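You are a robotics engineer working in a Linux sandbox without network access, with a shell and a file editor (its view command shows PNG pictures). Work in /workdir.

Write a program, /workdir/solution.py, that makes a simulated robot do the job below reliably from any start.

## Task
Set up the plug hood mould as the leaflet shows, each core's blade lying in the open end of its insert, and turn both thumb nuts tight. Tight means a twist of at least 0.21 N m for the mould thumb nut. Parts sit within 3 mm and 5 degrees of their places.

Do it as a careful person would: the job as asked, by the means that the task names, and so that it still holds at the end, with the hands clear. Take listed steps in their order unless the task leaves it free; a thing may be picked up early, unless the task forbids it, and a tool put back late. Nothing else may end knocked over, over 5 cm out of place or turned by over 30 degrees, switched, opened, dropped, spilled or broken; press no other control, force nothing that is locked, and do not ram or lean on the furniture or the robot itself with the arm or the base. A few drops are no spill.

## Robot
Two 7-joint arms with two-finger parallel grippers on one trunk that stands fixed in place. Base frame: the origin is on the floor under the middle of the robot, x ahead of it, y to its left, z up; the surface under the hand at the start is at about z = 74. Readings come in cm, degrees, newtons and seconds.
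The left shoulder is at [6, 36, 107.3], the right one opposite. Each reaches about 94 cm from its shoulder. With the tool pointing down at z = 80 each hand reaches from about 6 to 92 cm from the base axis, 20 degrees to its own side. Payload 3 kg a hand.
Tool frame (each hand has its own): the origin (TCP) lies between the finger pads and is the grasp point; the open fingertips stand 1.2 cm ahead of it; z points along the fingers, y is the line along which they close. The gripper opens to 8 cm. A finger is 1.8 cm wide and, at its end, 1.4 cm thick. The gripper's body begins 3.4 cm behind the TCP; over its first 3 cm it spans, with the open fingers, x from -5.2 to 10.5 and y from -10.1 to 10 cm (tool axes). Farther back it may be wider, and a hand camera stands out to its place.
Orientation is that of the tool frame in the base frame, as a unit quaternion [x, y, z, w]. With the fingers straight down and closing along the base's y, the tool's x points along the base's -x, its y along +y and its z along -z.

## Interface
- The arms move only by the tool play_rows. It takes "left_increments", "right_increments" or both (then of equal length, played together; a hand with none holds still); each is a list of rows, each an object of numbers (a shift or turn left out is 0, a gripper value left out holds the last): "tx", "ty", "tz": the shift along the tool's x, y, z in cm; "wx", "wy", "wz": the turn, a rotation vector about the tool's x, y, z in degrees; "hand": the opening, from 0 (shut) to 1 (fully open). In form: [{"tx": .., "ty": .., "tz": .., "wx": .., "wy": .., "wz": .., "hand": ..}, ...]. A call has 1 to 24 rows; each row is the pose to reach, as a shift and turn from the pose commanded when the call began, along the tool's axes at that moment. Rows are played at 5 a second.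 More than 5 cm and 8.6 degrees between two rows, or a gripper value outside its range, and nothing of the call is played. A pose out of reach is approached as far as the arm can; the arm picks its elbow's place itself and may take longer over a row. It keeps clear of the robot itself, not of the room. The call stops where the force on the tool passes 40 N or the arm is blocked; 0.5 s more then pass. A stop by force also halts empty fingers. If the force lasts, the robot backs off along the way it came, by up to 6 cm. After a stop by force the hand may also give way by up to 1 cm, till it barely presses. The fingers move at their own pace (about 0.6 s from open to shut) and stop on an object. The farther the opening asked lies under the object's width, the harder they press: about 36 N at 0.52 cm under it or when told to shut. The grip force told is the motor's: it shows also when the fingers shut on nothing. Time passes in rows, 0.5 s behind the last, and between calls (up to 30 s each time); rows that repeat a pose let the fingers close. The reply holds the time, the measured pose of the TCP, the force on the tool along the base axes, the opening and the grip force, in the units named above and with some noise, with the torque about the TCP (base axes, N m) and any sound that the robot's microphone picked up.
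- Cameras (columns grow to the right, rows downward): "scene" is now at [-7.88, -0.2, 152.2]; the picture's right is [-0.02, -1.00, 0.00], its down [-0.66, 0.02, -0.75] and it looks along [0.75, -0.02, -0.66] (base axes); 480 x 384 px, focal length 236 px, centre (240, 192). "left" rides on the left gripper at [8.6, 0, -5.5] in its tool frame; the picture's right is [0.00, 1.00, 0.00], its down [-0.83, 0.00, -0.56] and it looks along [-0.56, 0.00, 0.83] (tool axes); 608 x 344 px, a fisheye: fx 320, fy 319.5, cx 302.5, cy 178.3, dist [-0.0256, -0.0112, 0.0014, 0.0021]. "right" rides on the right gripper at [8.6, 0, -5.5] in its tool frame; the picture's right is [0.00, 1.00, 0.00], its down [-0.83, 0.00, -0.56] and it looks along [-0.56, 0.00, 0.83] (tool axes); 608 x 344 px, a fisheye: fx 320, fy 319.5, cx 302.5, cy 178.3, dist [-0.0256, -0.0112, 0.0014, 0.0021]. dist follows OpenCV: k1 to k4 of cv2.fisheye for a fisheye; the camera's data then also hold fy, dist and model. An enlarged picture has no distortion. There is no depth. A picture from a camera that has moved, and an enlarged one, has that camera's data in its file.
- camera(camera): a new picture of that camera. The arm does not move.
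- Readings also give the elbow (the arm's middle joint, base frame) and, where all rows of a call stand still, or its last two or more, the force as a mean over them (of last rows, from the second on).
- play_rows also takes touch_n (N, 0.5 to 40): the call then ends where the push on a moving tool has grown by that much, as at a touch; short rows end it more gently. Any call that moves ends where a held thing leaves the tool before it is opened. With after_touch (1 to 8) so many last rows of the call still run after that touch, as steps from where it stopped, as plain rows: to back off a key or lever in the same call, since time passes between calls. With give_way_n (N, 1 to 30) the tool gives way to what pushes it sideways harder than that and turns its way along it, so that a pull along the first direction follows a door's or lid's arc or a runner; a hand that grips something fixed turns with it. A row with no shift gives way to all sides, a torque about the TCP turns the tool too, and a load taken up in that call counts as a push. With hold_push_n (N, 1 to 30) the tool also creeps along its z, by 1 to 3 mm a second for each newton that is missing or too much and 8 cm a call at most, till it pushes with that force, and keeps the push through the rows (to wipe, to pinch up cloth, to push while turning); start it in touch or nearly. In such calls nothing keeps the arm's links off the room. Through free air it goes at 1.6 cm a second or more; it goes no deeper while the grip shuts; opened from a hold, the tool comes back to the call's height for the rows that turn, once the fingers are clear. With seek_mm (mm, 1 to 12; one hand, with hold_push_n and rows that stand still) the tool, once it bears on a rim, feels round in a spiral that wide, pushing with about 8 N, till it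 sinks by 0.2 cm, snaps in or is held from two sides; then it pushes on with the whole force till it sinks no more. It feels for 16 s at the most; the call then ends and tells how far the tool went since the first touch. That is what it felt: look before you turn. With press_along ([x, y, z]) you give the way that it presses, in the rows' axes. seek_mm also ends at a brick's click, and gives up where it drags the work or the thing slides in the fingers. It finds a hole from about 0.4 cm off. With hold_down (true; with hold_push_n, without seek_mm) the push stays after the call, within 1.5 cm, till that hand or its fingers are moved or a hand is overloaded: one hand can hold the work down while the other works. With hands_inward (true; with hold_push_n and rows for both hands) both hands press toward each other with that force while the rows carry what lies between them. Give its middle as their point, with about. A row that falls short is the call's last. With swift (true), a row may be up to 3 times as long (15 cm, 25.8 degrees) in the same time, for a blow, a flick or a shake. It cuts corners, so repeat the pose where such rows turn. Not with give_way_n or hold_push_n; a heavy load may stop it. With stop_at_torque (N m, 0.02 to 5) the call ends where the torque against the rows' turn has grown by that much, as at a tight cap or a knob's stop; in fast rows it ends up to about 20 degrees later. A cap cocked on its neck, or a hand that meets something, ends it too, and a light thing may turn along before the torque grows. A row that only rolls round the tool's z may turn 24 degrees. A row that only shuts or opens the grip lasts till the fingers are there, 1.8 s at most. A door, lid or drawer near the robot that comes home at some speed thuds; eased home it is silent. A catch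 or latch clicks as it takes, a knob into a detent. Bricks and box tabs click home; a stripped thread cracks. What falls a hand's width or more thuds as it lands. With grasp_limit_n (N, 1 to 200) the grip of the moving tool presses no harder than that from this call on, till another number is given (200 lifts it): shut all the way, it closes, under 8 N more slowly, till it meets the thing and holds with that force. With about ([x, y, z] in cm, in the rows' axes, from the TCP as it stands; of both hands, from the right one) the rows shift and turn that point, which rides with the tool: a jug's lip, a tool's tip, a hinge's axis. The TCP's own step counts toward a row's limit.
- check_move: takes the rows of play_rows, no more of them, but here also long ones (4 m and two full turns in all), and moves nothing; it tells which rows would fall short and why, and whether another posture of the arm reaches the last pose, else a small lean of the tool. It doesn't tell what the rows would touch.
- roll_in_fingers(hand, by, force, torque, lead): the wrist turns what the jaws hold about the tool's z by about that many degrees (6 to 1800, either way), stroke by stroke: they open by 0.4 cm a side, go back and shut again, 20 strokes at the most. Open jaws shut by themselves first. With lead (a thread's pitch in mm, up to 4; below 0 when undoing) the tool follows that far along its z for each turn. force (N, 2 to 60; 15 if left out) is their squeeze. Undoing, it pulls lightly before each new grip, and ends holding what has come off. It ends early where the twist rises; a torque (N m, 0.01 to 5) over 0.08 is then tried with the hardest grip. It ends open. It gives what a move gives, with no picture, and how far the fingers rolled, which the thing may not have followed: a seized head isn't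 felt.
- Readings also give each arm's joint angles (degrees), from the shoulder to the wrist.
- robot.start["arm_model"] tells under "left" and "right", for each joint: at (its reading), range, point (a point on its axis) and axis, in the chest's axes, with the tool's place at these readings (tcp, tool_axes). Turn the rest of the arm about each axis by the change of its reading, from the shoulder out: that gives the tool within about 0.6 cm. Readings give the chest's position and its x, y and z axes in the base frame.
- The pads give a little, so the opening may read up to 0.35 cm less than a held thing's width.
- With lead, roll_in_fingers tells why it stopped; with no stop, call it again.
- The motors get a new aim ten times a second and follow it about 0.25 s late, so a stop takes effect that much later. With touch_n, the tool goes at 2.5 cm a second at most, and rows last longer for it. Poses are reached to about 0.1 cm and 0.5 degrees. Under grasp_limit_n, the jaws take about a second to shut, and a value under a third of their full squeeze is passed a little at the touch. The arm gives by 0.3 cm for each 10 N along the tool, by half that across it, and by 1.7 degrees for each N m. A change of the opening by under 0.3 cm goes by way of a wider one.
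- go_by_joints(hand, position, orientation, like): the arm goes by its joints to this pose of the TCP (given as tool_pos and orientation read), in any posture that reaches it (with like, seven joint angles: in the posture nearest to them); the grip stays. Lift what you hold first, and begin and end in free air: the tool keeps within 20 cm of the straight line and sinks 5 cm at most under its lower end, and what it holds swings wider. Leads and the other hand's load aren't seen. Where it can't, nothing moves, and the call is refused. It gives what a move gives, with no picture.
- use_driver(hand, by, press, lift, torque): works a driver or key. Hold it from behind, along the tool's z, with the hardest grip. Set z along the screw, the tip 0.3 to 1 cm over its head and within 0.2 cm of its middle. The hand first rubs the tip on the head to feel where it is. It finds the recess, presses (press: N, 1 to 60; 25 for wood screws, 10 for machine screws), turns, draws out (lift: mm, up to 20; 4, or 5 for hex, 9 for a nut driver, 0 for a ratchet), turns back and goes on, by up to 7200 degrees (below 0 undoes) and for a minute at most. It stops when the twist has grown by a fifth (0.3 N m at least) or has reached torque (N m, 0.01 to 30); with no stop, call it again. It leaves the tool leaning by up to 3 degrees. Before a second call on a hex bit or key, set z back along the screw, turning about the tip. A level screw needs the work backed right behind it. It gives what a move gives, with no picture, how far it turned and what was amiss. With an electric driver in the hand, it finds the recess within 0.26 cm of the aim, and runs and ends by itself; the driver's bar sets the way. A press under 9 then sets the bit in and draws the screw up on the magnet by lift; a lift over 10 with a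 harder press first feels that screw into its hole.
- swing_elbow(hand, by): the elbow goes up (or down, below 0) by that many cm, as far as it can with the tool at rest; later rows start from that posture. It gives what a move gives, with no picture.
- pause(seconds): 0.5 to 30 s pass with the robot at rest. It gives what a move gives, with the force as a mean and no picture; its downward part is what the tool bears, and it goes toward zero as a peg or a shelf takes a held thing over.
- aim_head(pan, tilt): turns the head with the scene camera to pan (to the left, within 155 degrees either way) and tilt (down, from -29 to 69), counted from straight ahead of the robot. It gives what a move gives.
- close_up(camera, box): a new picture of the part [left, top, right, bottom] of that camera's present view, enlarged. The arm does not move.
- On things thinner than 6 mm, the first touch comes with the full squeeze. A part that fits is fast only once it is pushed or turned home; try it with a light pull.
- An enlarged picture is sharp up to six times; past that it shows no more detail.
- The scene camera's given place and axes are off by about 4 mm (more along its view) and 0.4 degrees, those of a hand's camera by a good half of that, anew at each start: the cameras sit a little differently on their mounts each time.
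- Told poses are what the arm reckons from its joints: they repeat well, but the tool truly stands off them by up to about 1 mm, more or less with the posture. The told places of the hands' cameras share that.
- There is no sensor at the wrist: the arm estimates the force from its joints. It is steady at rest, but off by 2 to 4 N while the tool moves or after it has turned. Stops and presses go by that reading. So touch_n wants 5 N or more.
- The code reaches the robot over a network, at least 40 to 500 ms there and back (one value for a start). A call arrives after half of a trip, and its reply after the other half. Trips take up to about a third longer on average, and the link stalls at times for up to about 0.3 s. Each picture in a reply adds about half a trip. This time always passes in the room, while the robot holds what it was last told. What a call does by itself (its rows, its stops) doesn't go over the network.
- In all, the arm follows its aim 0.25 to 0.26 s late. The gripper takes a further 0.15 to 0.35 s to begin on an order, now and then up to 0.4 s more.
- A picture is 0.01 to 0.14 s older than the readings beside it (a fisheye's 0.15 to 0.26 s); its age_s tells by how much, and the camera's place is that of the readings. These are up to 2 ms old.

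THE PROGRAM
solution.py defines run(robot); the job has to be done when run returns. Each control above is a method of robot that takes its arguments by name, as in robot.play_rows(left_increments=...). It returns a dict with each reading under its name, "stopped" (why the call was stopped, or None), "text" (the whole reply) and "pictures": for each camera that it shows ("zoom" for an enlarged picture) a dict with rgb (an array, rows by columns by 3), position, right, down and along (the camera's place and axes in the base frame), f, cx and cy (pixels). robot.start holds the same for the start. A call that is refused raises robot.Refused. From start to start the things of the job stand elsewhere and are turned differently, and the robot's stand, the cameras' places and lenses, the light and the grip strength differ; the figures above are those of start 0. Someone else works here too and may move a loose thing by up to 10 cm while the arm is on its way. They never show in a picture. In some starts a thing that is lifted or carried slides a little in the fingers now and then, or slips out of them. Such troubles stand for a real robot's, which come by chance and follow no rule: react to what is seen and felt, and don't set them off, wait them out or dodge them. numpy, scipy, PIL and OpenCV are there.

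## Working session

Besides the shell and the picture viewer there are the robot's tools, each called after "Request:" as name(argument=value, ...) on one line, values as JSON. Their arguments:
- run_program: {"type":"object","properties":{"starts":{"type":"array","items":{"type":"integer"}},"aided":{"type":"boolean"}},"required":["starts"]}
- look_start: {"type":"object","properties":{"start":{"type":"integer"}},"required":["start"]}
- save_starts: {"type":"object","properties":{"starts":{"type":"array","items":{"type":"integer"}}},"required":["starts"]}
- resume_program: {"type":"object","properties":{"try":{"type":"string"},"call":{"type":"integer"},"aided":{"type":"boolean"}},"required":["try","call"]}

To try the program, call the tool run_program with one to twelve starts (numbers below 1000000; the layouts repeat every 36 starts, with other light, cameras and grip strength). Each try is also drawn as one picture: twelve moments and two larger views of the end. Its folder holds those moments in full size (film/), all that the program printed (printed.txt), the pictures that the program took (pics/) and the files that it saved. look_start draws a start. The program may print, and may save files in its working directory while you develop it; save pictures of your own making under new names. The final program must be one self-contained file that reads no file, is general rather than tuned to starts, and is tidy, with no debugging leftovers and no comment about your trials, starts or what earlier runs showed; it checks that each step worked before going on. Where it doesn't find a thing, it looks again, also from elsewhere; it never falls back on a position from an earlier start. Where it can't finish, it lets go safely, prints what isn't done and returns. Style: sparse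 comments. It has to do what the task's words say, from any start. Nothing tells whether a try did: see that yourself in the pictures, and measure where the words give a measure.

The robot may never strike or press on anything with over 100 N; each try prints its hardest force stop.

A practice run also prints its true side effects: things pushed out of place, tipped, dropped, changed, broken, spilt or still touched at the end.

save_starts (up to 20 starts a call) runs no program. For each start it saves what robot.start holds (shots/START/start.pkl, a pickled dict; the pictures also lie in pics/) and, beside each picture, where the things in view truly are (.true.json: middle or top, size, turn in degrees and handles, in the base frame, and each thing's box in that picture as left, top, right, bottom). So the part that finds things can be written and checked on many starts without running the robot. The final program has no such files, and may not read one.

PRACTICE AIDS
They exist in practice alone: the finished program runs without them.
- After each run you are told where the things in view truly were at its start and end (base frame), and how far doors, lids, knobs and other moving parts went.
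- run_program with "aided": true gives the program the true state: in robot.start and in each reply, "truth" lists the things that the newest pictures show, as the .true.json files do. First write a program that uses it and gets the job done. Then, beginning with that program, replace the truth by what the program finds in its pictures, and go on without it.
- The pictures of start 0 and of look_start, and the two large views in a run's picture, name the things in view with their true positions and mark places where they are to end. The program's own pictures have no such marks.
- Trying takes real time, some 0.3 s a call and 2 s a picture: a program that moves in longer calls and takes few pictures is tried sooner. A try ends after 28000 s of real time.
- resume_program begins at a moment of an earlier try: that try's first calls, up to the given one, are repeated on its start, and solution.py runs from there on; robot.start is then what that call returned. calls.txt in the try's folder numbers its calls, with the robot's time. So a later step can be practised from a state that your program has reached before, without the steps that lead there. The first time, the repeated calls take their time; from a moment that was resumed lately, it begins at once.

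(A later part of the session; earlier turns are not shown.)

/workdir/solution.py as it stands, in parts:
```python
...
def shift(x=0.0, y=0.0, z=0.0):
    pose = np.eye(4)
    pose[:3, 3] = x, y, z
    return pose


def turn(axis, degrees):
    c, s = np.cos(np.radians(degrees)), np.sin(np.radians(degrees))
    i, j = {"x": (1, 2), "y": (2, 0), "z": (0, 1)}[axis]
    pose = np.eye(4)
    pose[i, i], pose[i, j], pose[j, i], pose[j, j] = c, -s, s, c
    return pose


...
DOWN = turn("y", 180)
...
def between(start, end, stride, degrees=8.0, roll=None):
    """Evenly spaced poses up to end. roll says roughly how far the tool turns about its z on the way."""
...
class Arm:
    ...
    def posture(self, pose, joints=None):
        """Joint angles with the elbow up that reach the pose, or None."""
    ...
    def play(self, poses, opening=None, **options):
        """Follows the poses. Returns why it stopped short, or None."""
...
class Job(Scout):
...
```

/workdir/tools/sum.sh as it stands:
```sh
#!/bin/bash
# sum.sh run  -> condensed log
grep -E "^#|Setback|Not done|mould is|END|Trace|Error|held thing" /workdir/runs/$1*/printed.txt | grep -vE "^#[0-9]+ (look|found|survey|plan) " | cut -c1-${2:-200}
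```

Request:
run_program(starts=[35,25,6], aided=true)

```text
start 35: the program ran to its end; ended at 471 s after 199 calls; force stops 0; side effects: none; picture: runs/016_start35/film.png
truly, at the start (base frame, cm): brass cavity insert middle [49.7, 4.7, 75.0], turned -80.0 degrees; wide core pin middle [59.9, -8.6, 75.6], turned 29.0 degrees; copper cavity insert middle [69.9, 15.9, 75.0], turned -117.0 degrees; slim core pin middle [59.8, -26.5, 75.6], turned 102.0 degrees; copper cavity insert middle [51.9, -2.6, 75.0], turned -79.0 degrees; slim core pin middle [69.8, -23.1, 75.6], turned 70.0 degrees; brass cavity insert middle [72.5, 10.2, 75.0], turned -94.0 degrees; wide core pin middle [93.5, -33.5, 75.6], turned 95.0 degrees; guide pin middle [54.4, -10.3, 76.1], turned 180.0 degrees; guide pin middle [60.0, 17.4, 76.1], turned -102.0 degrees; mould top plate middle [83.2, -4.5, 74.8], turned 95.0 degrees; sprue bush middle [84.0, -33.4, 75.2], turned -4.0 degrees; mould thumb nut middle [80.4, 25.6, 74.8], turned -77.0 degrees; mould thumb nut middle [58.7, 4.4, 74.8], turned -96.0 degrees; mould bolster middle [68.0, -6.0, 77.6], turned -90.0 degrees; nylon spacer middle [65.0, -38.9, 78.3], turned -90.0 degrees
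truly, at the end (base frame, cm): brass cavity insert middle [69.3, -11.4, 76.4], turned -90.0 degrees; wide core pin middle [67.2, -11.4, 77.0], turned -90.0 degrees; copper cavity insert middle [69.3, -4.2, 76.4], turned -90.0 degrees; slim core pin middle [59.8, -26.5, 75.6], turned 102.0 degrees; copper cavity insert middle [69.3, -7.8, 76.4], turned -90.0 degrees; slim core pin middle [69.8, -23.1, 75.6], turned 70.0 degrees; brass cavity insert middle [69.3, -0.6, 76.4], turned -90.0 degrees; wide core pin middle [93.5, -33.5, 75.6], turned 95.0 degrees; guide pin middle [54.4, -10.3, 76.1], turned 180.0 degrees; guide pin middle [60.0, 17.4, 76.1], turned -102.0 degrees; mould top plate middle [83.2, -4.5, 74.8], turned 95.0 degrees; sprue bush middle [84.0, -33.4, 75.2], turned -4.0 degrees; mould thumb nut middle [80.4, 25.6, 74.8], turned -77.0 degrees; mould thumb nut middle [58.7, 4.4, 74.8], turned -96.0 degrees; nylon spacer middle [65.0, -44.5, 78.3], turned -90.0 degrees; nylon spacer middle [65.0, -38.9, 78.3], turned -90.0 degrees

Setback with the wide core: no wide core is in sight
#193 found [top plate[83.08 -4.58 74.81] h4 t0 s0.90 e66.9 {-0.12 -0.08 0.01 h-1 T0}; slim core[ 69.73 -23.17  75.61] h160 t0 s0.76 e12.7 {-0.07 -0.07 0.01 h0 T0}; slim core[ 59.74 -26.58  75.61] h-169 t0 s0.72 e12.0 {-0.06 -0.08 0.01 h-1 T0}; sprue bush[ 83.82 -33.49  75.23] h0 t0 s0.74 e10.8 {-0.18 -0.09 0.03 h0 T0}; thumb nut[58.74  4.38 74.79] h0 t0 s0.74 e8.8 {0.04 -0.02 -0.01 h0 T0}; thumb nut[80.33 25.45 74.79] h-0 t0 s0.72 e8.4 {-0.07 -0.15 -0.01 h0 T0}; guide pin[ 54.37 -10.34  76.11] h0 t0 s0.69 e4.6 {-0.03 -0.04 0.01 h0 T0}; wide core[73.53 22.45 74.81] h89 t90 s0.49 e6.9 {WRONG 6.33 33.85 -2.19 h0 T0}; guide pin[60.07 17.36 76.11] h0 t0 s0.61 e3.8 {0.07 -0.04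 0.01 h0 T0}] 
#193 survey [leaflet[98.42 -2.85 86.99] h1 t0 s0.85 e43.1; leaflet[100.92 -64.8   86.91] h-0 t0 s0.76 e29.0; pin block[82.9  13.58 74.91] h0 t0 s0.78 e26.2; bush block[ 82.36 -25.77  74.81] h-0 t0 s0.91 e21.4; rack[ 74.88 -41.73  86.01] h-0 t0 s0.65 e100.5] v193_033_survey.jpg
#193 search wide core [67.97 -6.07 74.01] -> None (0.1s) 
#193 recover wide core@5.4 -> None (17.8s) 
#193 ===== wide core@5.4 
Setback with the wide core: no wide core is in sight
#199 found [top plate[83.08 -4.57 74.81] h4 t0 s0.90 e67.2 {-0.12 -0.07 0.01 h-1 T0}; slim core[ 69.73 -23.17  75.61] h161 t0 s0.76 e12.7 {-0.07 -0.07 0.01 h1 T0}; slim core[ 59.74 -26.58  75.61] h-169 t0 s0.73 e12.1 {-0.06 -0.08 0.01 h-1 T0}; sprue bush[ 83.83 -33.49  75.23] h0 t0 s0.73 e10.6 {-0.17 -0.09 0.03 h0 T0}; thumb nut[58.73  4.38 74.79] h0 t0 s0.76 e9.1 {0.03 -0.02 -0.01 h0 T0}; thumb nut[80.33 25.45 74.79] h-0 t0 s0.71 e8.4 {-0.07 -0.15 -0.01 h0 T0}; guide pin[ 54.38 -10.35  76.11] h0 t0 s0.69 e4.5 {-0.02 -0.05 0.01 h0 T0}; wide core[73.54 22.45 74.81] h89 t90 s0.50 e7.1 {WRONG 6.34 33.85 -2.19 h0 T0}; guide pin[60.08 17.36 76.11] h0 t0 s0.60 e3.8 {0.08 -0.04 0.01 h0 T0}] 
#199 survey [leaflet[98.42 -2.85 86.99] h1 t0 s0.85 e43.1; leaflet[100.92 -64.8   86.91] h-0 t0 s0.76 e28.9; pin block[82.9  13.58 74.91] h0 t0 s0.78 e26.3; bush block[ 82.36 -25.77  74.81] h-0 t0 s0.91 e21.4; rack[ 74.89 -41.73  86.01] h-0 t0 s0.65 e100.5] v199_034_survey.jpg
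#199 search wide core [67.97 -6.07 74.01] -> None (0.1s) 
#199 recover wide core@5.4 -> None (17.9s) 
#199 ===== wide core@5.4 
Setback with the wide core: no wide core is in sight
Not done: wide core, slim core, slim core, guide pin, guide pin, top plate, sprue bush, thumb nut, thumb nut
END calls 199 cpu 191 real 588

start 25: the program ran to its end; ended at 313 s after 158 calls; force stops 0; side effects: none; picture: runs/016_start25/film.png
truly, at the start (base frame, cm): brass cavity insert middle [54.2, 10.5, 75.0], turned -165.0 degrees; wide core pin middle [59.7, -21.2, 75.6], turned -9.0 degrees; copper cavity insert middle [62.5, 26.3, 75.0], turned -98.0 degrees; slim core pin middle [50.4, -13.2, 75.6], turned 98.0 degrees; copper cavity insert middle [47.9, 3.8, 75.0], turned -105.0 degrees; slim core pin middle [49.2, -32.0, 75.6], turned -146.0 degrees; brass cavity insert middle [63.5, 17.9, 75.0], turned 39.0 degrees; wide core pin middle [43.0, -16.6, 75.6], turned -18.0 degrees; guide pin middle [72.6, 17.3, 76.1], turned -179.0 degrees; guide pin middle [66.8, 19.5, 74.6], turned 112.0 degrees; mould top plate middle [74.5, -2.5, 74.8], turned -96.0 degrees; sprue bush middle [69.1, -20.9, 75.2], turned -79.0 degrees; mould thumb nut middle [83.1, 5.2, 74.8], turned -176.0 degrees; mould thumb nut middle [86.7, -27.1, 74.8], turned 32.0 degrees; guide rod middle [72.5, -33.9, 84.2], turned -90.0 degrees; press iron middle [80.0, -36.7, 87.8], turned -90.0 degrees
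truly, at the end (base frame, cm): brass cavity insert middle [64.3, -6.4, 76.4], turned -90.0 degrees; wide core pin middle [62.2, 4.4, 77.0], turned -90.0 degrees; copper cavity insert middle [64.3, -2.7, 76.4], turned -90.0 degrees; slim core pin middle [50.9, -13.0, 75.6], turned 107.0 degrees; copper cavity insert middle [64.3, 0.9, 76.4], turned -90.0 degrees; slim core pin middle [49.2, -32.0, 75.6], turned -146.0 degrees; brass cavity insert middle [64.3, 4.4, 76.4], turned -90.0 degrees; wide core pin middle [62.2, -6.4, 77.0], turned -90.0 degrees; guide pin middle [72.6, 17.3, 76.1], turned -179.0 degrees; guide pin middle [66.8, 19.5, 74.6], turned 112.0 degrees; mould top plate middle [74.5, -2.5, 74.8], turned -96.0 degrees; sprue bush middle [69.1, -20.9, 75.2], turned -79.0 degrees; mould thumb nut middle [83.1, 5.2, 74.8], turned -176.0 degrees; mould thumb nut middle [86.7, -27.1, 74.8], turned 32.0 degrees; nylon spacer middle [60.0, -39.5, 78.3], turned -90.0 degrees; nylon spacer middle [60.0, -33.9, 78.3], turned -90.0 degrees
.6]) (0.2s) 
Setback with the slim core: there is no clear way for the arm
   .149 play l n3  t302 [35.9, 47.93, 105.91] F [3.0, -2.4, 0.3] w 2.75 0.0 q [-146, 62, 132, 155, -42, 80, 15] 
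#149 !! recover slim core@-1.8 SETBACK: there is no clear way for the arm 
Setback with the slim core: there is no clear way for the arm
   .150 play l n3  t303 [35.9, 47.93, 105.91] F [3.1, -2.5, 0.2] w 2.75 0.1 q [-146, 62, 132, 155, -42, 80, 15] 
#150 !! recover slim core@-1.8 SETBACK: there is no clear way for the arm 
Setback with the slim core: there is no clear way for the arm
   .151 play l n3  t305 [35.9, 47.93, 105.91] F [2.9, -2.5, 0.1] w 2.75 0.1 q [-146, 62, 132, 155, -42, 80, 15] 
#151 !! recover slim core@-1.8 SETBACK: there is no clear way for the arm 
Setback with the slim core: there is no clear way for the arm
   .152 play l n3  t306 [35.9, 47.93, 105.91] F [3.1, -2.5, 0.2] w 2.75 0.0 q [-146, 62, 132, 155, -42, 80, 15] 
#152 !! recover slim core@-1.8 SETBACK: there is no clear way for the arm 
Setback with the slim core: there is no clear way for the arm
   .153 play l n3  t307 [35.9, 47.93, 105.91] F [3.0, -2.7, 0.1] w 2.75 0.1 q [-146, 62, 132, 155, -42, 80, 15] 
#153 !! recover slim core@-1.8 SETBACK: there is no clear way for the arm 
Setback with the slim core: there is no clear way for the arm
   .154 play l n3  t308 [35.9, 47.93, 105.91] F [3.0, -2.6, 0.0] w 2.75 0.1 q [-146, 62, 132, 155, -42, 80, 15] 
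#154 !! recover slim core@-1.8 SETBACK: there is no clear way for the arm 
Setback with the slim core: there is no clear way for the arm
   .155 play l n3  t310 [35.9, 47.93, 105.91] F [3.2, -2.6, -0.2] w 2.75 0.0 q [-146, 62, 132, 155, -42, 80, 15] 
#155 !! recover slim core@-1.8 SETBACK: there is no clear way for the arm 
Setback with the slim core: there is no clear way for the arm
   .156 play l n3  t311 [35.9, 47.93, 105.91] F [3.2, -2.8, -0.1] w 2.75 0.0 q [-146, 62, 132, 155, -42, 80, 15] 
Setback while clearing the hands: there is no clear way for the arm
   .157 play l n3  t312 [35.9, 47.93, 105.91] F [3.1, -2.8, -0.1] w 2.75 0.0 q [-146, 62, 132, 155, -42, 80, 15] 
Setback while clearing the hands: there is no clear way for the arm
   .158 play l n3  t313 [35.9, 47.93, 105.91] F [3.1, -2.7, -0.1] w 2.75 0.1 q [-146, 62, 132, 155, -42, 80, 15] 
Setback while clearing the hands: there is no clear way for the arm
Not done: slim core, slim core, guide pin, guide pin, top plate, sprue bush, thumb nut, thumb nut
END calls 158 cpu 40 real 347

start 6: the program ran to its end; ended at 495 s after 261 calls; force stops 0; side effects: none; picture: runs/016_start6/film.png
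truly, at the start (base frame, cm): brass cavity insert middle [58.0, 21.3, 75.0], turned -147.0 degrees; wide core pin middle [52.5, -30.9, 75.6], turned -75.0 degrees; copper cavity insert middle [67.1, 17.8, 75.0], turned 23.0 degrees; slim core pin middle [53.4, -25.8, 75.6], turned -80.0 degrees; copper cavity insert middle [47.7, -0.4, 75.0], turned -156.0 degrees; slim core pin middle [39.0, -30.9, 75.6], turned 161.0 degrees; brass cavity insert middle [66.6, 10.8, 75.0], turned 176.0 degrees; wide core pin middle [62.8, -30.2, 75.6], turned 29.0 degrees; guide pin middle [68.7, 5.4, 76.1], turned 8.0 degrees; guide pin middle [61.7, 4.7, 76.1], turned 160.0 degrees; mould top plate middle [73.5, -13.2, 74.8], turned -88.0 degrees; sprue bush middle [74.1, -37.9, 75.4], turned 179.0 degrees; mould thumb nut middle [82.1, -11.4, 74.8], turned 174.0 degrees; mould thumb nut middle [81.4, -0.5, 74.8], turned 127.0 degrees; guide pin block middle [78.0, 8.7, 74.9], turned -90.0 degrees; mould bolster middle [63.0, -11.0, 77.6], turned -90.0 degrees
truly, at the end (base frame, cm): brass cavity insert middle [64.3, -16.4, 76.4], turned -90.0 degrees; copper cavity insert middle [64.3, -9.2, 76.4], turned -90.0 degrees; slim core pin middle [62.2, -12.8, 77.0], turned -90.0 degrees; copper cavity insert middle [64.3, -12.8, 76.4], turned -90.0 degrees; brass cavity insert middle [64.3, -5.6, 76.4], turned -90.0 degrees; wide core pin middle [62.2, -5.6, 77.0], turned -90.0 degrees; guide pin middle [64.3, -19.2, 77.5], turned 53.0 degrees; guide pin middle [64.3, -2.8, 77.5], turned 129.0 degrees; mould top plate middle [64.3, -11.0, 78.2], turned -90.0 degrees; sprue bush middle [45.2, -17.0, 75.4], turned 103.0 degrees; mould thumb nut middle [82.1, -11.4, 74.8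], turned 174.0 degrees; mould thumb nut middle [81.4, -0.5, 74.8], turned 127.0 degrees; mould bolster middle [63.0, -11.0, 77.6], turned -90.0 degrees; sprue bush block middle [74.3, -32.3, 74.8], turned -89.0 degrees; guide rod middle [72.5, -43.9, 84.2], turned -90.0 degrees; rod stand middle [70.0, -46.7, 80.5], turned -90.0 degrees
 bush@0.0 SETBACK: there is no clear way for the arm 
Setback with the sprue bush: there is no clear way for the arm
   .252 play r n3  t485 [44.33, -17.3, 85.17] F [0.2, -0.7, -0.9] w 3.96 0.1 q [-53, 42, 75, 138, -46, 58, -135] 
#252 !! recover sprue bush@0.0 SETBACK: there is no clear way for the arm 
Setback with the sprue bush: there is no clear way for the arm
   .253 play r n3  t486 [44.34, -17.3, 85.17] F [0.3, -0.6, -0.6] w 3.96 0.1 q [-53, 42, 75, 138, -46, 58, -135] 
#253 !! recover sprue bush@0.0 SETBACK: there is no clear way for the arm 
Setback with the sprue bush: there is no clear way for the arm
   .254 play r n3  t487 [44.34, -17.3, 85.17] F [0.2, -0.6, -0.6] w 3.96 0.1 q [-53, 42, 75, 138, -46, 58, -135] 
#254 !! recover sprue bush@0.0 SETBACK: there is no clear way for the arm 
Setback with the sprue bush: there is no clear way for the arm
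   .255 play r n3  t488 [44.33, -17.3, 85.17] F [0.2, -0.5, -0.7] w 3.96 0.1 q [-53, 42, 75, 138, -46, 58, -135] 
#255 !! recover sprue bush@0.0 SETBACK: there is no clear way for the arm 
Setback with the sprue bush: there is no clear way for the arm
   .256 play r n3  t489 [44.34, -17.3, 85.17] F [0.2, -0.4, -0.7] w 3.96 0.0 q [-53, 42, 75, 138, -46, 58, -135] 
#256 !! recover sprue bush@0.0 SETBACK: there is no clear way for the arm 
Setback with the sprue bush: there is no clear way for the arm
   .257 play r n3  t490 [44.34, -17.3, 85.17] F [0.3, -0.5, -0.7] w 3.96 0.1 q [-53, 42, 75, 138, -46, 58, -135] 
#257 !! recover sprue bush@0.0 SETBACK: there is no clear way for the arm 
Setback with the sprue bush: there is no clear way for the arm
   .258 play r n3  t492 [44.34, -17.3, 85.17] F [0.2, -0.4, -0.4] w 3.96 0.0 q [-53, 42, 75, 138, -46, 58, -135] 
#258 !! recover sprue bush@0.0 SETBACK: there is no clear way for the arm 
Setback with the sprue bush: there is no clear way for the arm
   .259 play r n3  t493 [44.33, -17.3, 85.17] F [0.0, -0.3, -0.4] w 3.96 0.0 q [-53, 42, 75, 138, -46, 58, -135] 
Setback while clearing the hands: there is no clear way for the arm
   .260 play r n3  t494 [44.34, -17.3, 85.17] F [0.0, -0.2, -0.4] w 3.96 0.0 q [-53, 42, 75, 138, -46, 58, -135] 
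Setback while clearing the hands: there is no clear way for the arm
   .261 play r n3  t495 [44.34, -17.3, 85.17] F [0.0, -0.3, -0.4] w 3.96 0.0 q [-53, 42, 75, 138, -46, 58, -135] 
Setback while clearing the hands: there is no clear way for the arm
Not done: sprue bush, thumb nut, thumb nut
END calls 261 cpu 47 real 539
```

```bash
cd /workdir; grep -E "^   \.1(2[89]|3[0-9]|4[0-9]) |^#1(2[89]|3[0-9]|4[0-8]) (plan|insp|===|!!|rec)|^Setback" runs/016_start25/printed.txt | cut -c1-330 | head -40; grep -E "^   \.2(3[3-9]|4[0-9]|50) |^#2(3[3-9]|4[0-9]|50) (plan|insp|===|!!|rec|load|set)" runs/016_start6/printed.txt | cut -c1-300 | head -40
```

```text
   .128 play r n9  t257 [60.35, 4.44, 84.27] F [-2.6, 0.4, 0.1] w 2.75 0.0 q [14, 42, 26, 97, -24, 46, 51] 
#129 ===== slim core@-1.8 
#129 plan slim core[ 50.43 -13.17  75.54] h-172 t0 s0.69 e11.1 {0.03 0.03 -0.06 h-0 T0} slim core@-1.8 -> Move(right c0.99 w1.6 hc0.0 open3.8/2.0 pick y8 l0 end y-180 l0 SEAT sl0 at[0.  0.  2.6]) (0.2s) 
#129 plan slim core[ 49.24 -32.02  75.54] h-55 t0 s0.67 e9.7 {0.04 -0.02 -0.06 h1 T0} slim core@-1.8 -> Move(right c1.02 w1.6 hc0.0 open3.8/2.0 pick y-55 l0 end y0 l0 SEAT sl0 at[0.  0.  2.6]) (0.2s) 
   .130 play r n12  t261 [52.15, -12.91, 82.94] F [-0.5, 1.6, 0.2] w 4.96 0.1 q [-5, 23, 29, 133, -23, 29, 35] 
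#131 inspect right slim core[ 50.43 -13.17  75.54] h-172 t0 s0.69 e11.1 {0.03 0.03 -0.06 h-0 T0} -> slim core[ 50.44 -13.19  75.52] h-172 t0 s0.76 e13.1 {0.04 0.01 -0.08 h-0 T0} (0.3s) 
#131 plan slim core[ 50.44 -13.19  75.52] h-172 t0 s0.76 e13.1 {0.04 0.01 -0.08 h-0 T0} slim core@-1.8 -> Move(right c1.07 w1.6 hc0.0 open3.8/2.0 pick y8 l0 end y-180 l0 SEAT sl0 at[0.  0.  2.6]) (0.2s) 
   .132 play r n4  t263 [52.23, -13.02, 82.84] F [-1.8, 0.4, 0.7] w 3.74 0.1 q [-5, 23, 29, 133, -23, 28, 36] 
   .133 play r n6 {'touch_n': 8} t265 [52.2, -12.87, 79.81] F [1.0, 1.8, 0.3] w 3.74 0.1 q [-2, 27, 25, 132, -27, 25, 38] 
   .134 play r n6 {'touch_n': 8} t267 [52.27, -12.99, 76.85] F [0.6, -1.7, -0.8] w 3.74 0.1 q [1, 32, 22, 131, -30, 23, 40] 
   .135 play r n2  t268 [52.27, -12.98, 76.86] F [-0.9, -2.0, 0.2] w 3.74 0.0 q [0, 32, 22, 131, -30, 23, 40] 
   .136 play r n1  t269 [52.26, -12.99, 76.85] F [-0.7, -1.4, 0.0] w 1.54 38.3 q [1, 32, 22, 131, -30, 23, 40] 
   .137 play r n5  t271 [52.24, -12.96, 79.86] F [-0.1, -0.9, -1.1] w 1.54 38.6 q [-2, 27, 25, 132, -26, 26, 37] 
   .138 play r n20  t273 [54.04, -10.67, 81.52] F [-0.3, -3.6, 0.6] w 0.0 29.2 q [-8, 30, 34, 127, -33, 32, 4] stopped in row 8 (right hand): the held thing left the tool; the commanded pose is now the measured one
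Setback with the slim core: stopped in row 8 (right hand): the held thing left the tool; the commanded pose is now the measured one
   .139 play r n3  t274 [54.04, -10.68, 81.51] F [-0.4, -2.9, 1.2] w 0.0 29.3 q [-8, 30, 34, 127, -33, 32, 4] 
   .140 play r n7 {'touch_n': 20} t276 [53.98, -10.72, 84.99] F [-0.6, -0.2, -1.2] w 0.0 29.7 q [-12, 26, 38, 128, -28, 35, 1] 
   .141 play r n20  t281 [36.17, -47.98, 106.12] F [1.4, 1.2, -2.4] w 0.0 29.5 q [-39, -42, 16, 157, 12, 64, -32] 
   .142 play r n3  t282 [36.08, -47.99, 106.0] F [2.0, 3.8, -0.5] w 0.0 29.2 q [-39, -42, 16, 157, 12, 65, -32] 
#148 recover slim core@-1.8 -> None (17.5s) 
#148 ===== slim core@-1.8 
#148 plan slim core[ 50.86 -12.95  75.54] h-164 t0 s0.66 e10.5 {-0.04 0.05 -0.06 h-1 T0} slim core@-1.8 -> Move(left c1.30 w1.6 hc0.0 open3.8/2.0 pick y16 l0 end y-180 l0 SEAT sl0 at[0.  0.  2.6]) (0.3s) 
#148 plan slim core[ 49.23 -32.02  75.54] h-55 t0 s0.68 e10.0 {0.03 -0.02 -0.06 h1 T0} slim core@-1.8 -> Move(right c1.32 w1.6 hc0.0 open3.8/2.0 pick y-55 l0 end y0 l0 SEAT sl0 at[0.  0.  2.6]) (0.2s) 
Setback with the slim core: there is no clear way for the arm
   .149 play l n3  t302 [35.9, 47.93, 105.91] F [3.0, -2.4, 0.3] w 2.75 0.0 q [-146, 62, 132, 155, -42, 80, 15] 
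Setback with the slim core: there is no clear way for the arm
Setback with the slim core: there is no clear way for the arm
Setback with the slim core: there is no clear way for the arm
Setback with the slim core: there is no clear way for the arm
Setback with the slim core: there is no clear way for the arm
Setback with the slim core: there is no clear way for the arm
Setback with the slim core: there is no clear way for the arm
Setback while clearing the hands: there is no clear way for the arm
Setback while clearing the hands: there is no clear way for the arm
Setback while clearing the hands: there is no clear way for the arm
   .233 play r n20  t447 [71.57, -29.1, 82.83] F [-1.9, 6.4, 1.3] w 5.0 0.1 q [-11, 41, 21, 99, -30, 48, 60] 
   .234 play r n12  t450 [75.22, -37.66, 81.71] F [-1.8, 6.7, 2.6] w 5.0 0.2 q [-5, 45, 7, 91, -24, 48, 109] 
#235 inspect right sprue bush[ 74.2  -37.88  75.38] h-92 t90 s0.49 e4.2 {0.10 0.02 -0.02 h0 T90} -> sprue bush[ 74.15 -37.88  75.36] h-91 t90 s0.63 e7.1 {0.05 0.02 -0.04 h0 T90} (0.1s) 
#235 plan sprue bush[ 74.15 -37.88  75.36] h-91 t90 s0.63 e7.1 {0.05 0.02 -0.04 h0 T90} sprue bush@0.0 -> Move(right c4.55 w2.8 hc0.0 open5.0/4.0 pick y-91 l15 end y-166 l15 SHIFT sl0 at[0.  0.  2.1]) (1.4s) 
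   .236 play r n4  t453 [75.17, -37.74, 81.68] F [-2.0, 4.4, 3.0] w 5.0 0.1 q [-4, 45, 6, 90, -26, 48, 109] 
   .237 play r n7 {'touch_n': 8} t455 [74.11, -38.64, 78.65] F [-0.9, 2.7, -0.3] w 5.0 0.1 q [-4, 46, 4, 93, -27, 44, 110] 
   .238 play r n6 {'touch_n': 8} t456 [74.12, -38.65, 75.67] F [1.0, 1.5, 0.4] w 5.0 0.0 q [-4, 50, 5, 91, -29, 43, 112] 
   .239 play r n2  t457 [74.12, -38.65, 75.68] F [1.3, 1.6, 0.1] w 5.0 0.0 q [-4, 50, 5, 91, -28, 43, 111] 
   .240 play r n1  t459 [74.11, -38.67, 75.71] F [1.0, 1.0, 0.8] w 2.68 38.8 q [-4, 50, 5, 92, -29, 42, 112] 
   .241 play r n4  t460 [74.11, -38.69, 78.64] F [2.0, 0.7, -2.0] w 2.68 39.3 q [-4, 46, 6, 93, -28, 44, 111] 
   .242 play r n20  t466 [61.31, -29.46, 80.47] F [3.4, -4.9, -1.3] w 2.68 38.3 q [-24, 35, 33, 117, -39, 47, 4] 
   .243 play r n20  t470 [47.59, -19.68, 80.38] F [4.2, -10.5, -3.7] w 2.68 38.7 q [-43, 41, 61, 134, -49, 52, -106] 
   .244 play r n9  t472 [44.29, -17.23, 77.26] F [3.4, -8.0, -3.4] w 2.68 38.9 q [-43, 49, 61, 135, -57, 52, -131] 
#245 load [-0.03 -0.01 -0.03  0.    0.14  0.02] 0.675 slid [-0.09 -0.01  0.    0.02  0.48  0.07] 0.700 sprue bush[ 45.03 -17.03  76.95] h-117 t90 s0.68 e0.0 {-0.07 0.07 0.05 h0 T90} v245_054_load.jpg
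   .246 play r n3  t474 [44.29, -17.27, 76.47] F [3.9, -8.7, -3.7] w 2.68 38.9 q [-42, 50, 59, 135, -58, 52, -130] 
   .247 play r n6 {'touch_n': 7} t476 [44.32, -17.29, 75.71] F [1.0, 0.0, 0.9] w 2.68 39.1 q [-41, 50, 58, 134, -59, 51, -130] stopped in row 6 (right hand): the force on the tool changed by as much as was asked; the commanded pose now lies on the row's line, as far along as the tool got
   .248 play r n1  t477 [44.32, -17.25, 75.71] F [1.4, 0.2, 0.5] w 3.96 0.1 q [-41, 50, 58, 134, -58, 51, -130] 
   .249 play r n9  t479 [44.32, -17.29, 81.73] F [-0.8, 1.5, -0.1] w 3.96 0.0 q [-48, 45, 68, 137, -51, 55, -134] 
#249 set_down right [ 46.25 -16.75  75.38  10.88 -89.51  10.89] 4.000 -> None (0.9s) 
#249 ===== sprue bush@0.0 
#249 plan sprue bush[ 45.06 -17.04  75.38] h14 t90 s0.00 e0.0 {-0.14 -0.04 -0.02 h0 T90} sprue bush@0.0 -> Move(left c8.62 w2.8 hc0.9 open5.0/4.0 pick y-166 l45 end y-135 l45 SEAT sl0 at[0.  0.  2.5]) (1.0s) 
   .250 play r n3  t482 [44.32, -17.29, 81.72] F [-0.7, 1.2, -0.2] w 3.96 0.2 q [-48, 45, 68, 137, -51, 55, -134] 
```

```bash
cd /workdir && grep -E "^#1[0-9][0-9] (plan|insp|===|!!|rec|sear)|^Setback" runs/016_start35/printed.txt | cut -c1-260 | head -40; ls runs/016_start35/*survey*
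```

```text
Setback with the brass insert: the brass insert is not where it was seen
#109 ===== wide core@-5.4 
#109 plan wide core[59.88 -8.67 75.61] h119 t0 s0.75 e13.4 {-0.02 -0.07 0.01 h0 T0} wide core@-5.4 -> Move(left c2.15 w1.6 hc0.7 open3.0/2.8 pick y29 l8 end y-90 l8 SEAT sl0 at[0.  0.  3.3]) (0.5s) 
#109 plan wide core[ 93.17 -33.55  75.61] h-175 t0 s0.65 e10.3 {-0.33 -0.05 0.01 h-0 T0} wide core@-5.4 -> None (7.4s) 
#112 inspect left wide core[59.88 -8.67 75.61] h119 t0 s0.75 e13.4 {-0.02 -0.07 0.01 h0 T0} -> wide core[59.81 -8.76 75.61] h119 t0 s0.85 e14.3 {-0.09 -0.16 0.01 h-0 T0} (0.3s) 
#112 plan wide core[59.81 -8.76 75.61] h119 t0 s0.85 e14.3 {-0.09 -0.16 0.01 h-0 T0} wide core@-5.4 -> Move(left c1.76 w1.6 hc0.7 open3.0/2.8 pick y29 l7 end y-90 l8 SEAT sl0 at[0.  0.  3.3]) (0.4s) 
#126 ===== wide core@5.4 
#126 plan wide core[ 93.17 -33.55  75.61] h-175 t0 s0.65 e10.3 {-0.33 -0.05 0.01 h-0 T0} wide core@5.4 -> None (8.0s) 
Setback with the wide core: no wide core is within reach
#135 recover wide core@5.4 -> None (17.8s) 
#135 ===== wide core@5.4 
#135 plan wide core[73.54 22.45 74.81] h89 t90 s0.49 e6.9 {WRONG 6.34 33.85 -2.19 h0 T0} wide core@5.4 -> Move(left c9.28 w1.6 hc2.4 open3.8/2.8 pick y-1 l30 end y-90 l60 SHIFT sl0 at[-0.  -0.9  3.9]) (0.5s) 
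#138 inspect left wide core[73.54 22.45 74.81] h89 t90 s0.49 e6.9 {WRONG 6.34 33.85 -2.19 h0 T0} -> wide core[75.25 22.66 74.81] h91 t90 s0.37 e3.4 {WRONG 8.05 34.06 -2.19 h0 T0} (0.3s) 
#138 plan wide core[75.25 22.66 74.81] h91 t90 s0.37 e3.4 {WRONG 8.05 34.06 -2.19 h0 T0} wide core@5.4 -> Move(left c8.87 w1.6 hc2.4 open3.8/2.8 pick y1 l30 end y-90 l60 SHIFT sl0 at[-0.  -0.9  3.9]) (0.4s) 
Setback with the wide core: the wide core is not in the fingers
#153 recover wide core@5.4 -> None (8.8s) 
#153 ===== wide core@5.4 
#153 plan wide core[75.25 22.66 74.81] h91 t90 s0.37 e3.4 {WRONG 8.05 34.06 -2.19 h0 T0} wide core@5.4 -> Move(left c9.23 w1.6 hc2.4 open3.8/2.8 pick y1 l30 end y-90 l60 SHIFT sl0 at[-0.  -0.9  3.9]) (0.4s) 
#156 inspect left wide core[75.25 22.66 74.81] h91 t90 s0.37 e3.4 {WRONG 8.05 34.06 -2.19 h0 T0} -> wide core[75.16 21.05 75.63] h91 t0 s0.40 e4.7 {WRONG 7.96 32.45 -1.37 h91 T0} (0.3s) 
#156 plan wide core[75.16 21.05 75.63] h91 t0 s0.40 e4.7 {WRONG 7.96 32.45 -1.37 h91 T0} wide core@5.4 -> Move(left c0.44 w1.6 hc0.0 open3.8/2.8 pick y-89 l0 end y180 l0 SEAT sl0 at[0.  0.  2.6]) (0.1s) 
#159 !! inspect left wide core[75.16 21.05 75.63] h91 t0 s0.40 e4.7 {WRONG 7.96 32.45 -1.37 h91 T0} SETBACK: the wide core is not where it was seen 
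Setback with the wide core: the wide core is not where it was seen
#169 search wide core [75.2  19.28 82.96] -> None (0.1s) 
#169 recover wide core@5.4 -> None (17.2s) 
#169 ===== wide core@5.4 
Setback with the wide core: no wide core is in sight
#175 search wide core [67.97 -6.07 74.01] -> None (0.1s) 
#175 recover wide core@5.4 -> None (17.6s) 
#175 ===== wide core@5.4 
Setback with the wide core: no wide core is in sight
#181 search wide core [67.97 -6.07 74.01] -> None (0.1s) 
#181 recover wide core@5.4 -> None (18.7s) 
#181 ===== wide core@5.4 
Setback with the wide core: no wide core is in sight
#187 search wide core [67.97 -6.07 74.01] -> None (0.1s) 
#187 recover wide core@5.4 -> None (19.0s) 
#187 ===== wide core@5.4 
Setback with the wide core: no wide core is in sight
#193 search wide core [67.97 -6.07 74.01] -> None (0.1s) 
#193 recover wide core@5.4 -> None (17.8s) 
runs/016_start35/v029_001_survey.jpg
runs/016_start35/v062_007_survey.jpg
runs/016_start35/v135_024_survey.jpg
runs/016_start35/v153_026_survey.jpg
runs/016_start35/v169_029_survey.jpg
runs/016_start35/v175_030_survey.jpg
runs/016_start35/v181_031_survey.jpg
runs/016_start35/v187_032_survey.jpg
runs/016_start35/v193_033_survey.jpg
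runs/016_start35/v199_034_survey.jpg
```

```bash
cd /workdir && grep -E "^   \.[0-9]+ play l" runs/016_start25/printed.txt | grep -E " n(9|1[0-9]|20) " | sed -E 's/F \[[^]]*\]//' | cut -c1-130; grep -E "^#(4[4-9]|5[0-9]|6[0-9]) (plan|insp|===|!!|rec|sear|look)" runs/016_start35/printed.txt | cut -c1-330; python3 -c "
import pickle;s=pickle.load(open('shots/0/start.pkl','rb'));print(s['arm_model']['left'])"
```

```text
   .21 play l n20  t38 [56.32, 9.49, 90.54]  w 8.0 0.2 q [10, 18, 18, 123, -8, 41, 73] 
   .24 play l n12  t44 [61.82, 0.85, 85.89]  w 8.0 0.0 q [12, 37, 23, 101, -18, 45, 43] 
   .26 play l n15  t48 [59.98, 6.12, 87.18]  w 8.0 0.1 q [-13, 32, 40, 121, -27, 24, -16] 
   .28 play l n18  t52 [61.28, -1.53, 84.68]  w 8.0 0.0 q [14, 45, 32, 92, -53, 65, -50] 
   .30 play l n20  t69 [41.31, 37.68, 101.5]  w 8.0 0.1 q [-16, -34, 15, 160, 6, 50, -31] 
   .50 play l n20  t115 [63.46, 18.05, 82.21]  w 6.21 0.0 q [-7, 34, 24, 114, -23, 37, 69] 
   .59 play l n20  t131 [64.2, 4.46, 82.95]  w 3.97 38.6 q [-10, 50, 45, 98, -44, 51, -36] 
   .63 play l n13 {'touch_n': 7} t138 [64.34, 4.37, 77.76]  w 3.97 38.4 q [-7, 55, 41, 96, -47, 48, -35] 
   .65 play l n9  t141 [64.35, 4.44, 83.59]  w 5.18 0.1 q [-11, 50, 46, 98, -44, 52, -36] 
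   .67 play l n13  t146 [62.5, 26.28, 82.33]  w 6.18 0.1 q [-38, 40, 47, 119, -45, 42, -59] 
   .75 play l n16  t159 [64.4, -2.71, 80.04]  w 4.0 37.9 q [0, 58, 42, 87, -45, 53, -33] 
   .78 play l n13 {'touch_n': 7} t164 [64.34, -2.63, 77.78]  w 4.0 38.4 q [1, 60, 41, 86, -46, 52, -33] 
   .80 play l n9  t168 [64.25, -2.65, 83.6]  w 5.18 0.1 q [-2, 55, 45, 88, -44, 56, -34] 
   .82 play l n12  t172 [47.95, 3.78, 82.33]  w 6.18 0.0 q [-17, 36, 52, 128, -49, 38, -33] 
   .90 play l n11  t185 [64.24, 0.78, 79.9]  w 4.0 38.4 q [-4, 55, 42, 92, -45, 51, -34] 
   .93 play l n13 {'touch_n': 7} t190 [64.31, 0.91, 77.75]  w 4.0 37.6 q [-3, 57, 41, 92, -46, 49, -34] 
   .95 play l n9  t195 [64.38, 0.97, 83.53]  w 5.18 0.0 q [-6, 51, 44, 94, -42, 52, -35] 
   .97 play l n16  t199 [42.24, -18.3, 82.82]  w 4.99 0.1 q [14, 51, 49, 100, -48, 52, -25] 
   .105 play l n15  t213 [60.34, -6.29, 80.4]  w 1.54 37.6 q [-3, 62, 53, 89, -56, 58, -113] 
   .108 play l n13 {'touch_n': 7} t218 [60.51, -6.34, 78.27]  w 1.54 37.6 q [-2, 65, 52, 87, -56, 58, -114] 
   .110 play l n9  t222 [60.43, -6.32, 84.06]  w 2.75 0.0 q [-4, 59, 55, 89, -53, 61, -115] 
   .112 play l n20  t227 [42.57, 33.47, 99.96]  w 2.75 0.0 q [-126, 40, 130, 155, -35, 59, -17] 
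   .113 play l n10  t230 [35.89, 47.94, 105.91]  w 2.75 0.2 q [-146, 62, 132, 155, -42, 80, 15] 
#47 ===== brass insert@5.4 
#47 plan brass insert[72.53 10.17 75.01] h-3 t0 s0.56 e9.0 {0.03 -0.03 0.01 h1 T0} brass insert@5.4 -> Move(left c2.09 w4.0 hc0.6 open6.2/5.2 pick y-93 l0 end y-90 l0 SEAT sl0 at[0.  0.  2.1]) (0.1s) 
#52 look [brass insert[71.39  9.1  76.01] h103 t90 s0.13 e0.8 {WRONG 7.39 -3.40 1.01 h0 T0}; copper insert[71.39  9.05 76.01] h143 t90 s0.13 e0.7 {WRONG 1.49 -6.85 1.01 h0 T0}; copper insert[71.4   9.04 76.  ] h-62 t90 s0.13 e0.4 {WRONG 1.50 -6.86 1.00 h0 T0}] v052_006_look.jpg
#52 !! inspect left brass insert[72.53 10.17 75.01] h-3 t0 s0.56 e9.0 {WRONG 8.53 -2.33 0.01 h0 T0} SETBACK: the brass insert is not where it was seen 
#62 recover brass insert@5.4 -> None (17.2s) 
#62 ===== brass insert@5.4 
#62 plan brass insert[64.01 12.45 75.01] h-3 t0 s0.61 e10.3 {0.01 -0.05 0.01 h0 T0} brass insert@5.4 -> Move(left c1.75 w4.0 hc0.6 open6.2/5.2 pick y-93 l0 end y-90 l0 SEAT sl0 at[0.  0.  2.1]) (0.1s) 
#65 look [brass insert[63.98 12.47 74.95] h-3 t0 s0.72 e15.7 {-0.02 -0.03 -0.05 h0 T0}; brass insert[63.99 12.47 74.91] h177 t180 s0.79 e10.0 {WRONG -0.01 -0.03 -0.09 h0 T0}; brass insert[63.99 12.51 74.95] h-3 t180 s0.79 e9.9 {WRONG -0.01 0.01 -0.05 h0 T0}] v065_008_look.jpg
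#65 inspect left brass insert[64.01 12.45 75.01] h-3 t0 s0.61 e10.3 {0.01 -0.05 0.01 h0 T0} -> brass insert[63.98 12.47 74.95] h-3 t0 s0.72 e15.7 {-0.02 -0.03 -0.05 h0 T0} (0.3s) 
#65 plan brass insert[63.98 12.47 74.95] h-3 t0 s0.72 e15.7 {-0.02 -0.03 -0.05 h0 T0} brass insert@5.4 -> Move(left c1.26 w4.0 hc0.6 open6.2/5.2 pick y-93 l0 end y-90 l0 SEAT sl0 at[0.  0.  2.1]) (0.1s) 
{'at': [4.08, -18.23, 4.9, 149.8, 2.06, 48.41, 7.31], 'range': [[-164.0, 164.0], [-99.0, 99.0], [-164.0, 164.0], [6.0, 174.0], [-164.0, 164.0], [-33.0, 179.0], [-209.0, 119.0]], 'point': [[6.0, 36.0, 0.0], [6.0, 36.0, 0.0], [-3.86, 36.7, 30.01], [3.88, 35.45, 32.59], [37.74, 30.77, 13.25], [37.74, 30.77, 13.25], [46.47, 29.64, 2.55]], 'axis': [[0.0, 0.0, -1.0], [0.0711, 0.9975, 0.0], [0.3121, -0.0223, -0.9498], [0.1518, 0.9881, 0.0267], [-0.7415, 0.0959, 0.664], [0.1282, 0.9918, -0.0002], [0.0003, 0.0002, 1.0]], 'slides': [False, False, False, False, False, False, False], 'tcp': [46.46, 29.63, -7.45], 'tool_axes': [[-1.0, 0.0009, 0.0003], [0.0009, 1.0, -0.0002], [-0.0003, -0.0002, -1.0]]}
```

View /workdir/runs/016_start35/v135_024_survey.jpg

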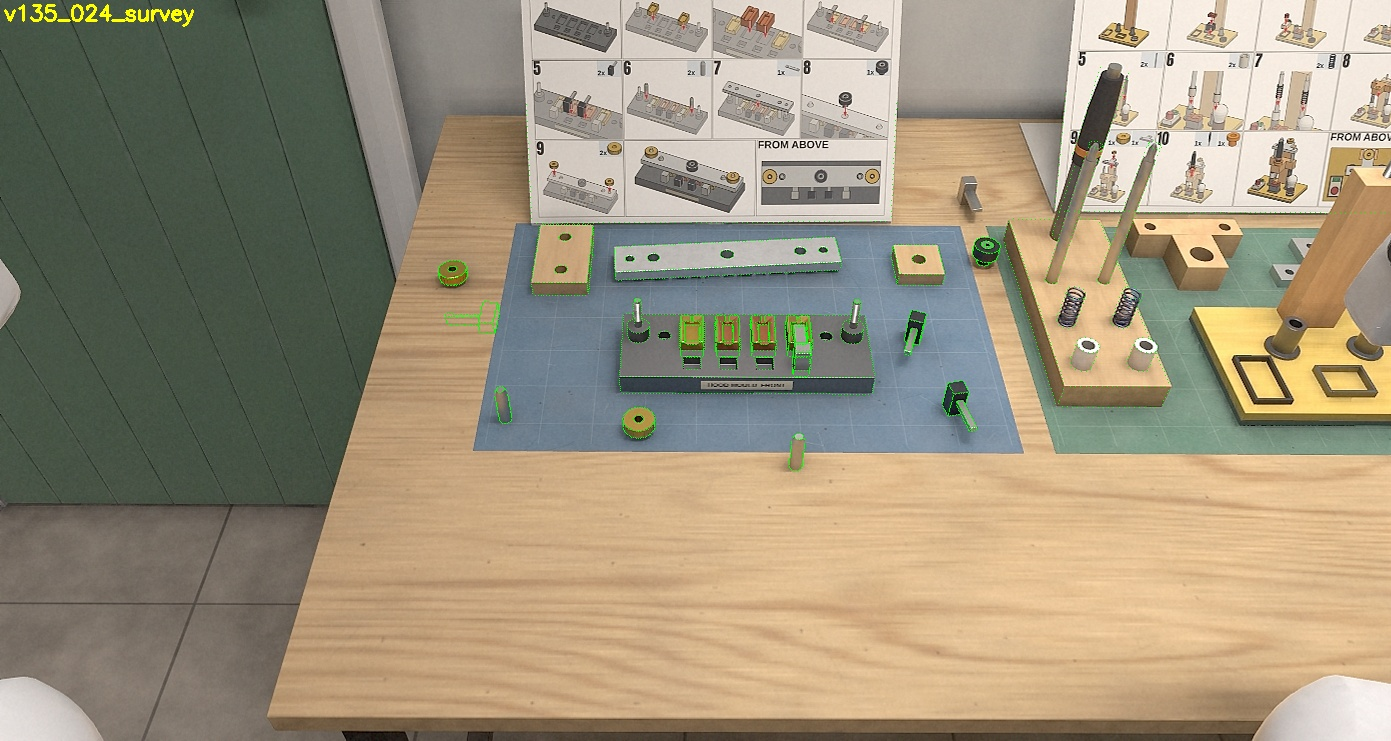

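```bash
cd /workdir && cat > tmp/exp3.py <<'E'


def run(robot):
    job = Job(robot); arm = job.arms[0]
    def show(tag):
        r = arm.reading
        print(tag, r["time_s"], r["left_tool_pos"], np.round(r["left_joint angles"]), r["left_elbow"], r["stopped"], r["text"][:150].replace("\n", " | ") if "sw" in tag else "")
    def go(p):
        arm.play(between(arm.pose, p, 2.8) + [p]); show("go")
    def sw(by):
        try:
            arm.reading = robot.swing_elbow(hand="left", by=by); show("swing %s" % by)
        except robot.Refused as e:
            print("refused", e)
    P = shift(58, -6, 92) @ turn("z", -150) @ DOWN
    go(P); sw(20); sw(20); sw(-10); sw(20); sw(-10)
    go(arm.home); sw(20); go(P); sw(20); go(arm.home); go(P); sw(-10); go(arm.home)
    try:
        arm.reading = robot.go_by_joints(hand="left", position=arm.home[:3, 3].tolist(), orientation=[0, 1, 0, 0], like=np.degrees(arm.posture(arm.home)).tolist()); show("joints")
    except robot.Refused as e:
        print("refused", e)
    sw(20)
    go(shift(45, 10, 88) @ turn("z", 80) @ DOWN); sw(20); go(arm.home)
    go(shift(40, 30, 88) @ turn("z", -170) @ DOWN); sw(20); go(arm.home)
E
tools/build.sh >/dev/null; cat tmp/exp3.py >> solution.py
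```

```text
(no output)
```

Request:
run_program(starts=[2], aided=true)

```text
start 2: the program ran to its end; ended at 77 s after 29 calls; force stops 0; side effects: none; picture: runs/017_start2/film.png
truly, at the start (base frame, cm): brass cavity insert middle [69.2, 14.6, 75.0], turned -75.0 degrees; wide core pin middle [49.3, 2.6, 75.6], turned 159.0 degrees; copper cavity insert middle [62.0, 16.7, 75.0], turned -85.0 degrees; slim core pin middle [83.1, -22.7, 75.6], turned -35.0 degrees; copper cavity insert middle [55.5, 5.2, 75.0], turned -88.0 degrees; slim core pin middle [46.6, -13.5, 75.6], turned -127.0 degrees; brass cavity insert middle [68.5, 6.9, 75.0], turned -72.0 degrees; wide core pin middle [47.2, -24.1, 75.6], turned -169.0 degrees; guide pin middle [79.3, 15.4, 76.1], turned 105.0 degrees; guide pin middle [81.8, -7.7, 76.1], turned 152.0 degrees; mould top plate middle [74.3, -10.5, 74.8], turned -99.0 degrees; sprue bush middle [67.8, -27.7, 75.2], turned 67.0 degrees; mould thumb nut middle [84.0, -2.1, 74.8], turned 73.0 degrees; mould thumb nut middle [51.5, -31.7, 74.8], turned 149.0 degrees; guide rod middle [72.5, -43.9, 84.2], turned -90.0 degrees; press iron middle [80.0, -46.7, 87.8], turned -90.0 degrees
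truly, at the end (base frame, cm): brass cavity insert middle [69.2, 14.6, 75.0], turned -75.0 degrees; wide core pin middle [49.3, 2.6, 75.6], turned 159.0 degrees; copper cavity insert middle [62.0, 16.7, 75.0], turned -85.0 degrees; slim core pin middle [83.1, -22.7, 75.6], turned -35.0 degrees; copper cavity insert middle [55.5, 5.2, 75.0], turned -88.0 degrees; slim core pin middle [46.6, -13.5, 75.6], turned -127.0 degrees; brass cavity insert middle [68.5, 6.9, 75.0], turned -72.0 degrees; wide core pin middle [47.2, -24.1, 75.6], turned -169.0 degrees; guide pin middle [79.3, 15.4, 76.1], turned 105.0 degrees; guide pin middle [81.8, -7.7, 76.1], turned 152.0 degrees; mould top plate middle [74.3, -10.5, 74.8], turned -99.0 degrees; sprue bush middle [67.8, -27.7, 75.2], turned 67.0 degrees; mould thumb nut middle [84.0, -2.1, 74.8], turned 73.0 degrees; mould thumb nut middle [51.5, -31.7, 74.8], turned 149.0 degrees; guide rod middle [72.5, -43.9, 84.2], turned -90.0 degrees; press iron middle [80.0, -46.7, 87.8], turned -90.0 degrees
45.   83.   18.] [-11.2, 57.2, 125.3] None 
swing 20 20.0 [36.0, 47.93, 106.09] [-164.   50.  145.  156.  -28.   70.    2.] [-11.61, 46.1, 132.9] None time_s: 20.0 | left_tool_pos: [36.0, 47.93, 106.09] | left_orientation: [0.002, 1.0, 0.002, 0.002] | left_contact_force: [0.2, 0.3, 1.0] | left_wrist_torque: 
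go 25.9 [58.05, -6.04, 92.03] [ -7.  47.  57.  96. -45.  62. -86.] [32.9, 32.41, 125.39] None 
swing 20 27.6 [58.02, -6.09, 92.06] [  18.   33.   24.   98.  -16.   52. -101.] [27.2, 25.61, 129.79] None time_s: 27.6 | left_tool_pos: [58.02, -6.09, 92.06] | left_orientation: [0.966, 0.26, 0.0, 0.0] | left_contact_force: [-0.8, -1.3, -1.9] | left_wrist_torque: 
go 33.7 [36.01, 48.01, 106.08] [-24. -41.   2. 158.   2.  63. -23.] [-7.2, 29.61, 136.49] None 
go 39.7 [57.96, -6.03, 92.03] [  19.   32.   23.   99.  -16.   52. -102.] [27.02, 25.41, 129.88] None 
swing -10 41.6 [58.1, -5.96, 92.09] [-15.  61.  73.  95. -61.  73. -79.] [35.91, 35.79, 120.4] None time_s: 41.6 | left_tool_pos: [58.1, -5.96, 92.09] | left_orientation: [0.965, 0.26, 0.001, 0.001] | left_contact_force: [-0.5, -1.3, -1.6] | left_wrist_torqu
go 47.6 [36.03, 47.96, 106.01] [-141.   66.  130.  154.  -45.   84.   19.] [-11.01, 57.71, 124.79] None 
joints 52.8 [35.97, 47.95, 106.0] [-22. -41.   0. 158.   0.  64. -22.] [-7.41, 30.5, 136.61] None 
swing 20 53.7 [35.98, 47.95, 106.01] [-22. -41.   0. 158.   0.  64. -22.] [-7.41, 30.5, 136.61] None time_s: 53.7 | left_tool_pos: [35.98, 47.95, 106.01] | left_orientation: [0.001, 1.0, -0.001, -0.001] | left_contact_force: [-0.8, -0.5, 0.4] | left_wrist_tor
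go 58.2 [45.13, 10.05, 87.94] [  5.   8.  28. 143.  -7.  30. 119.] [17.01, 31.21, 137.7] None 
swing 20 59.1 [45.12, 10.07, 87.95] [  5.   7.  28. 143.  -7.  30. 119.] [16.89, 31.21, 137.7] None time_s: 59.1 | left_tool_pos: [45.12, 10.07, 87.95] | left_orientation: [-0.642, 0.767, 0.002, 0.002] | left_contact_force: [-0.6, 0.5, 1.0] | left_wrist_torq
go 63.2 [35.79, 48.1, 105.84] [ -6. -43. -16. 158. -11.  64. -12.] [-9.79, 36.69, 135.92] None 
go 69.2 [40.03, 30.05, 87.95] [  50.  -15.  -46.  165.  -24.   27. -144.] [8.9, 41.71, 139.3] None 
swing 20 70.6 [40.01, 30.08, 87.95] [  32.  -12.  -25.  166.  -12.   25. -152.] [8.4, 38.6, 139.8] None time_s: 70.6 | left_tool_pos: [40.01, 30.08, 87.95] | left_orientation: [0.996, 0.088, 0.002, 0.001] | left_contact_force: [-0.8, -2.6, -1.6] | left_wrist_tor
go 76.5 [35.97, 47.99, 106.02] [-20. -41.  -2. 158.  -2.  63. -20.] [-7.8, 31.3, 136.5] None
```

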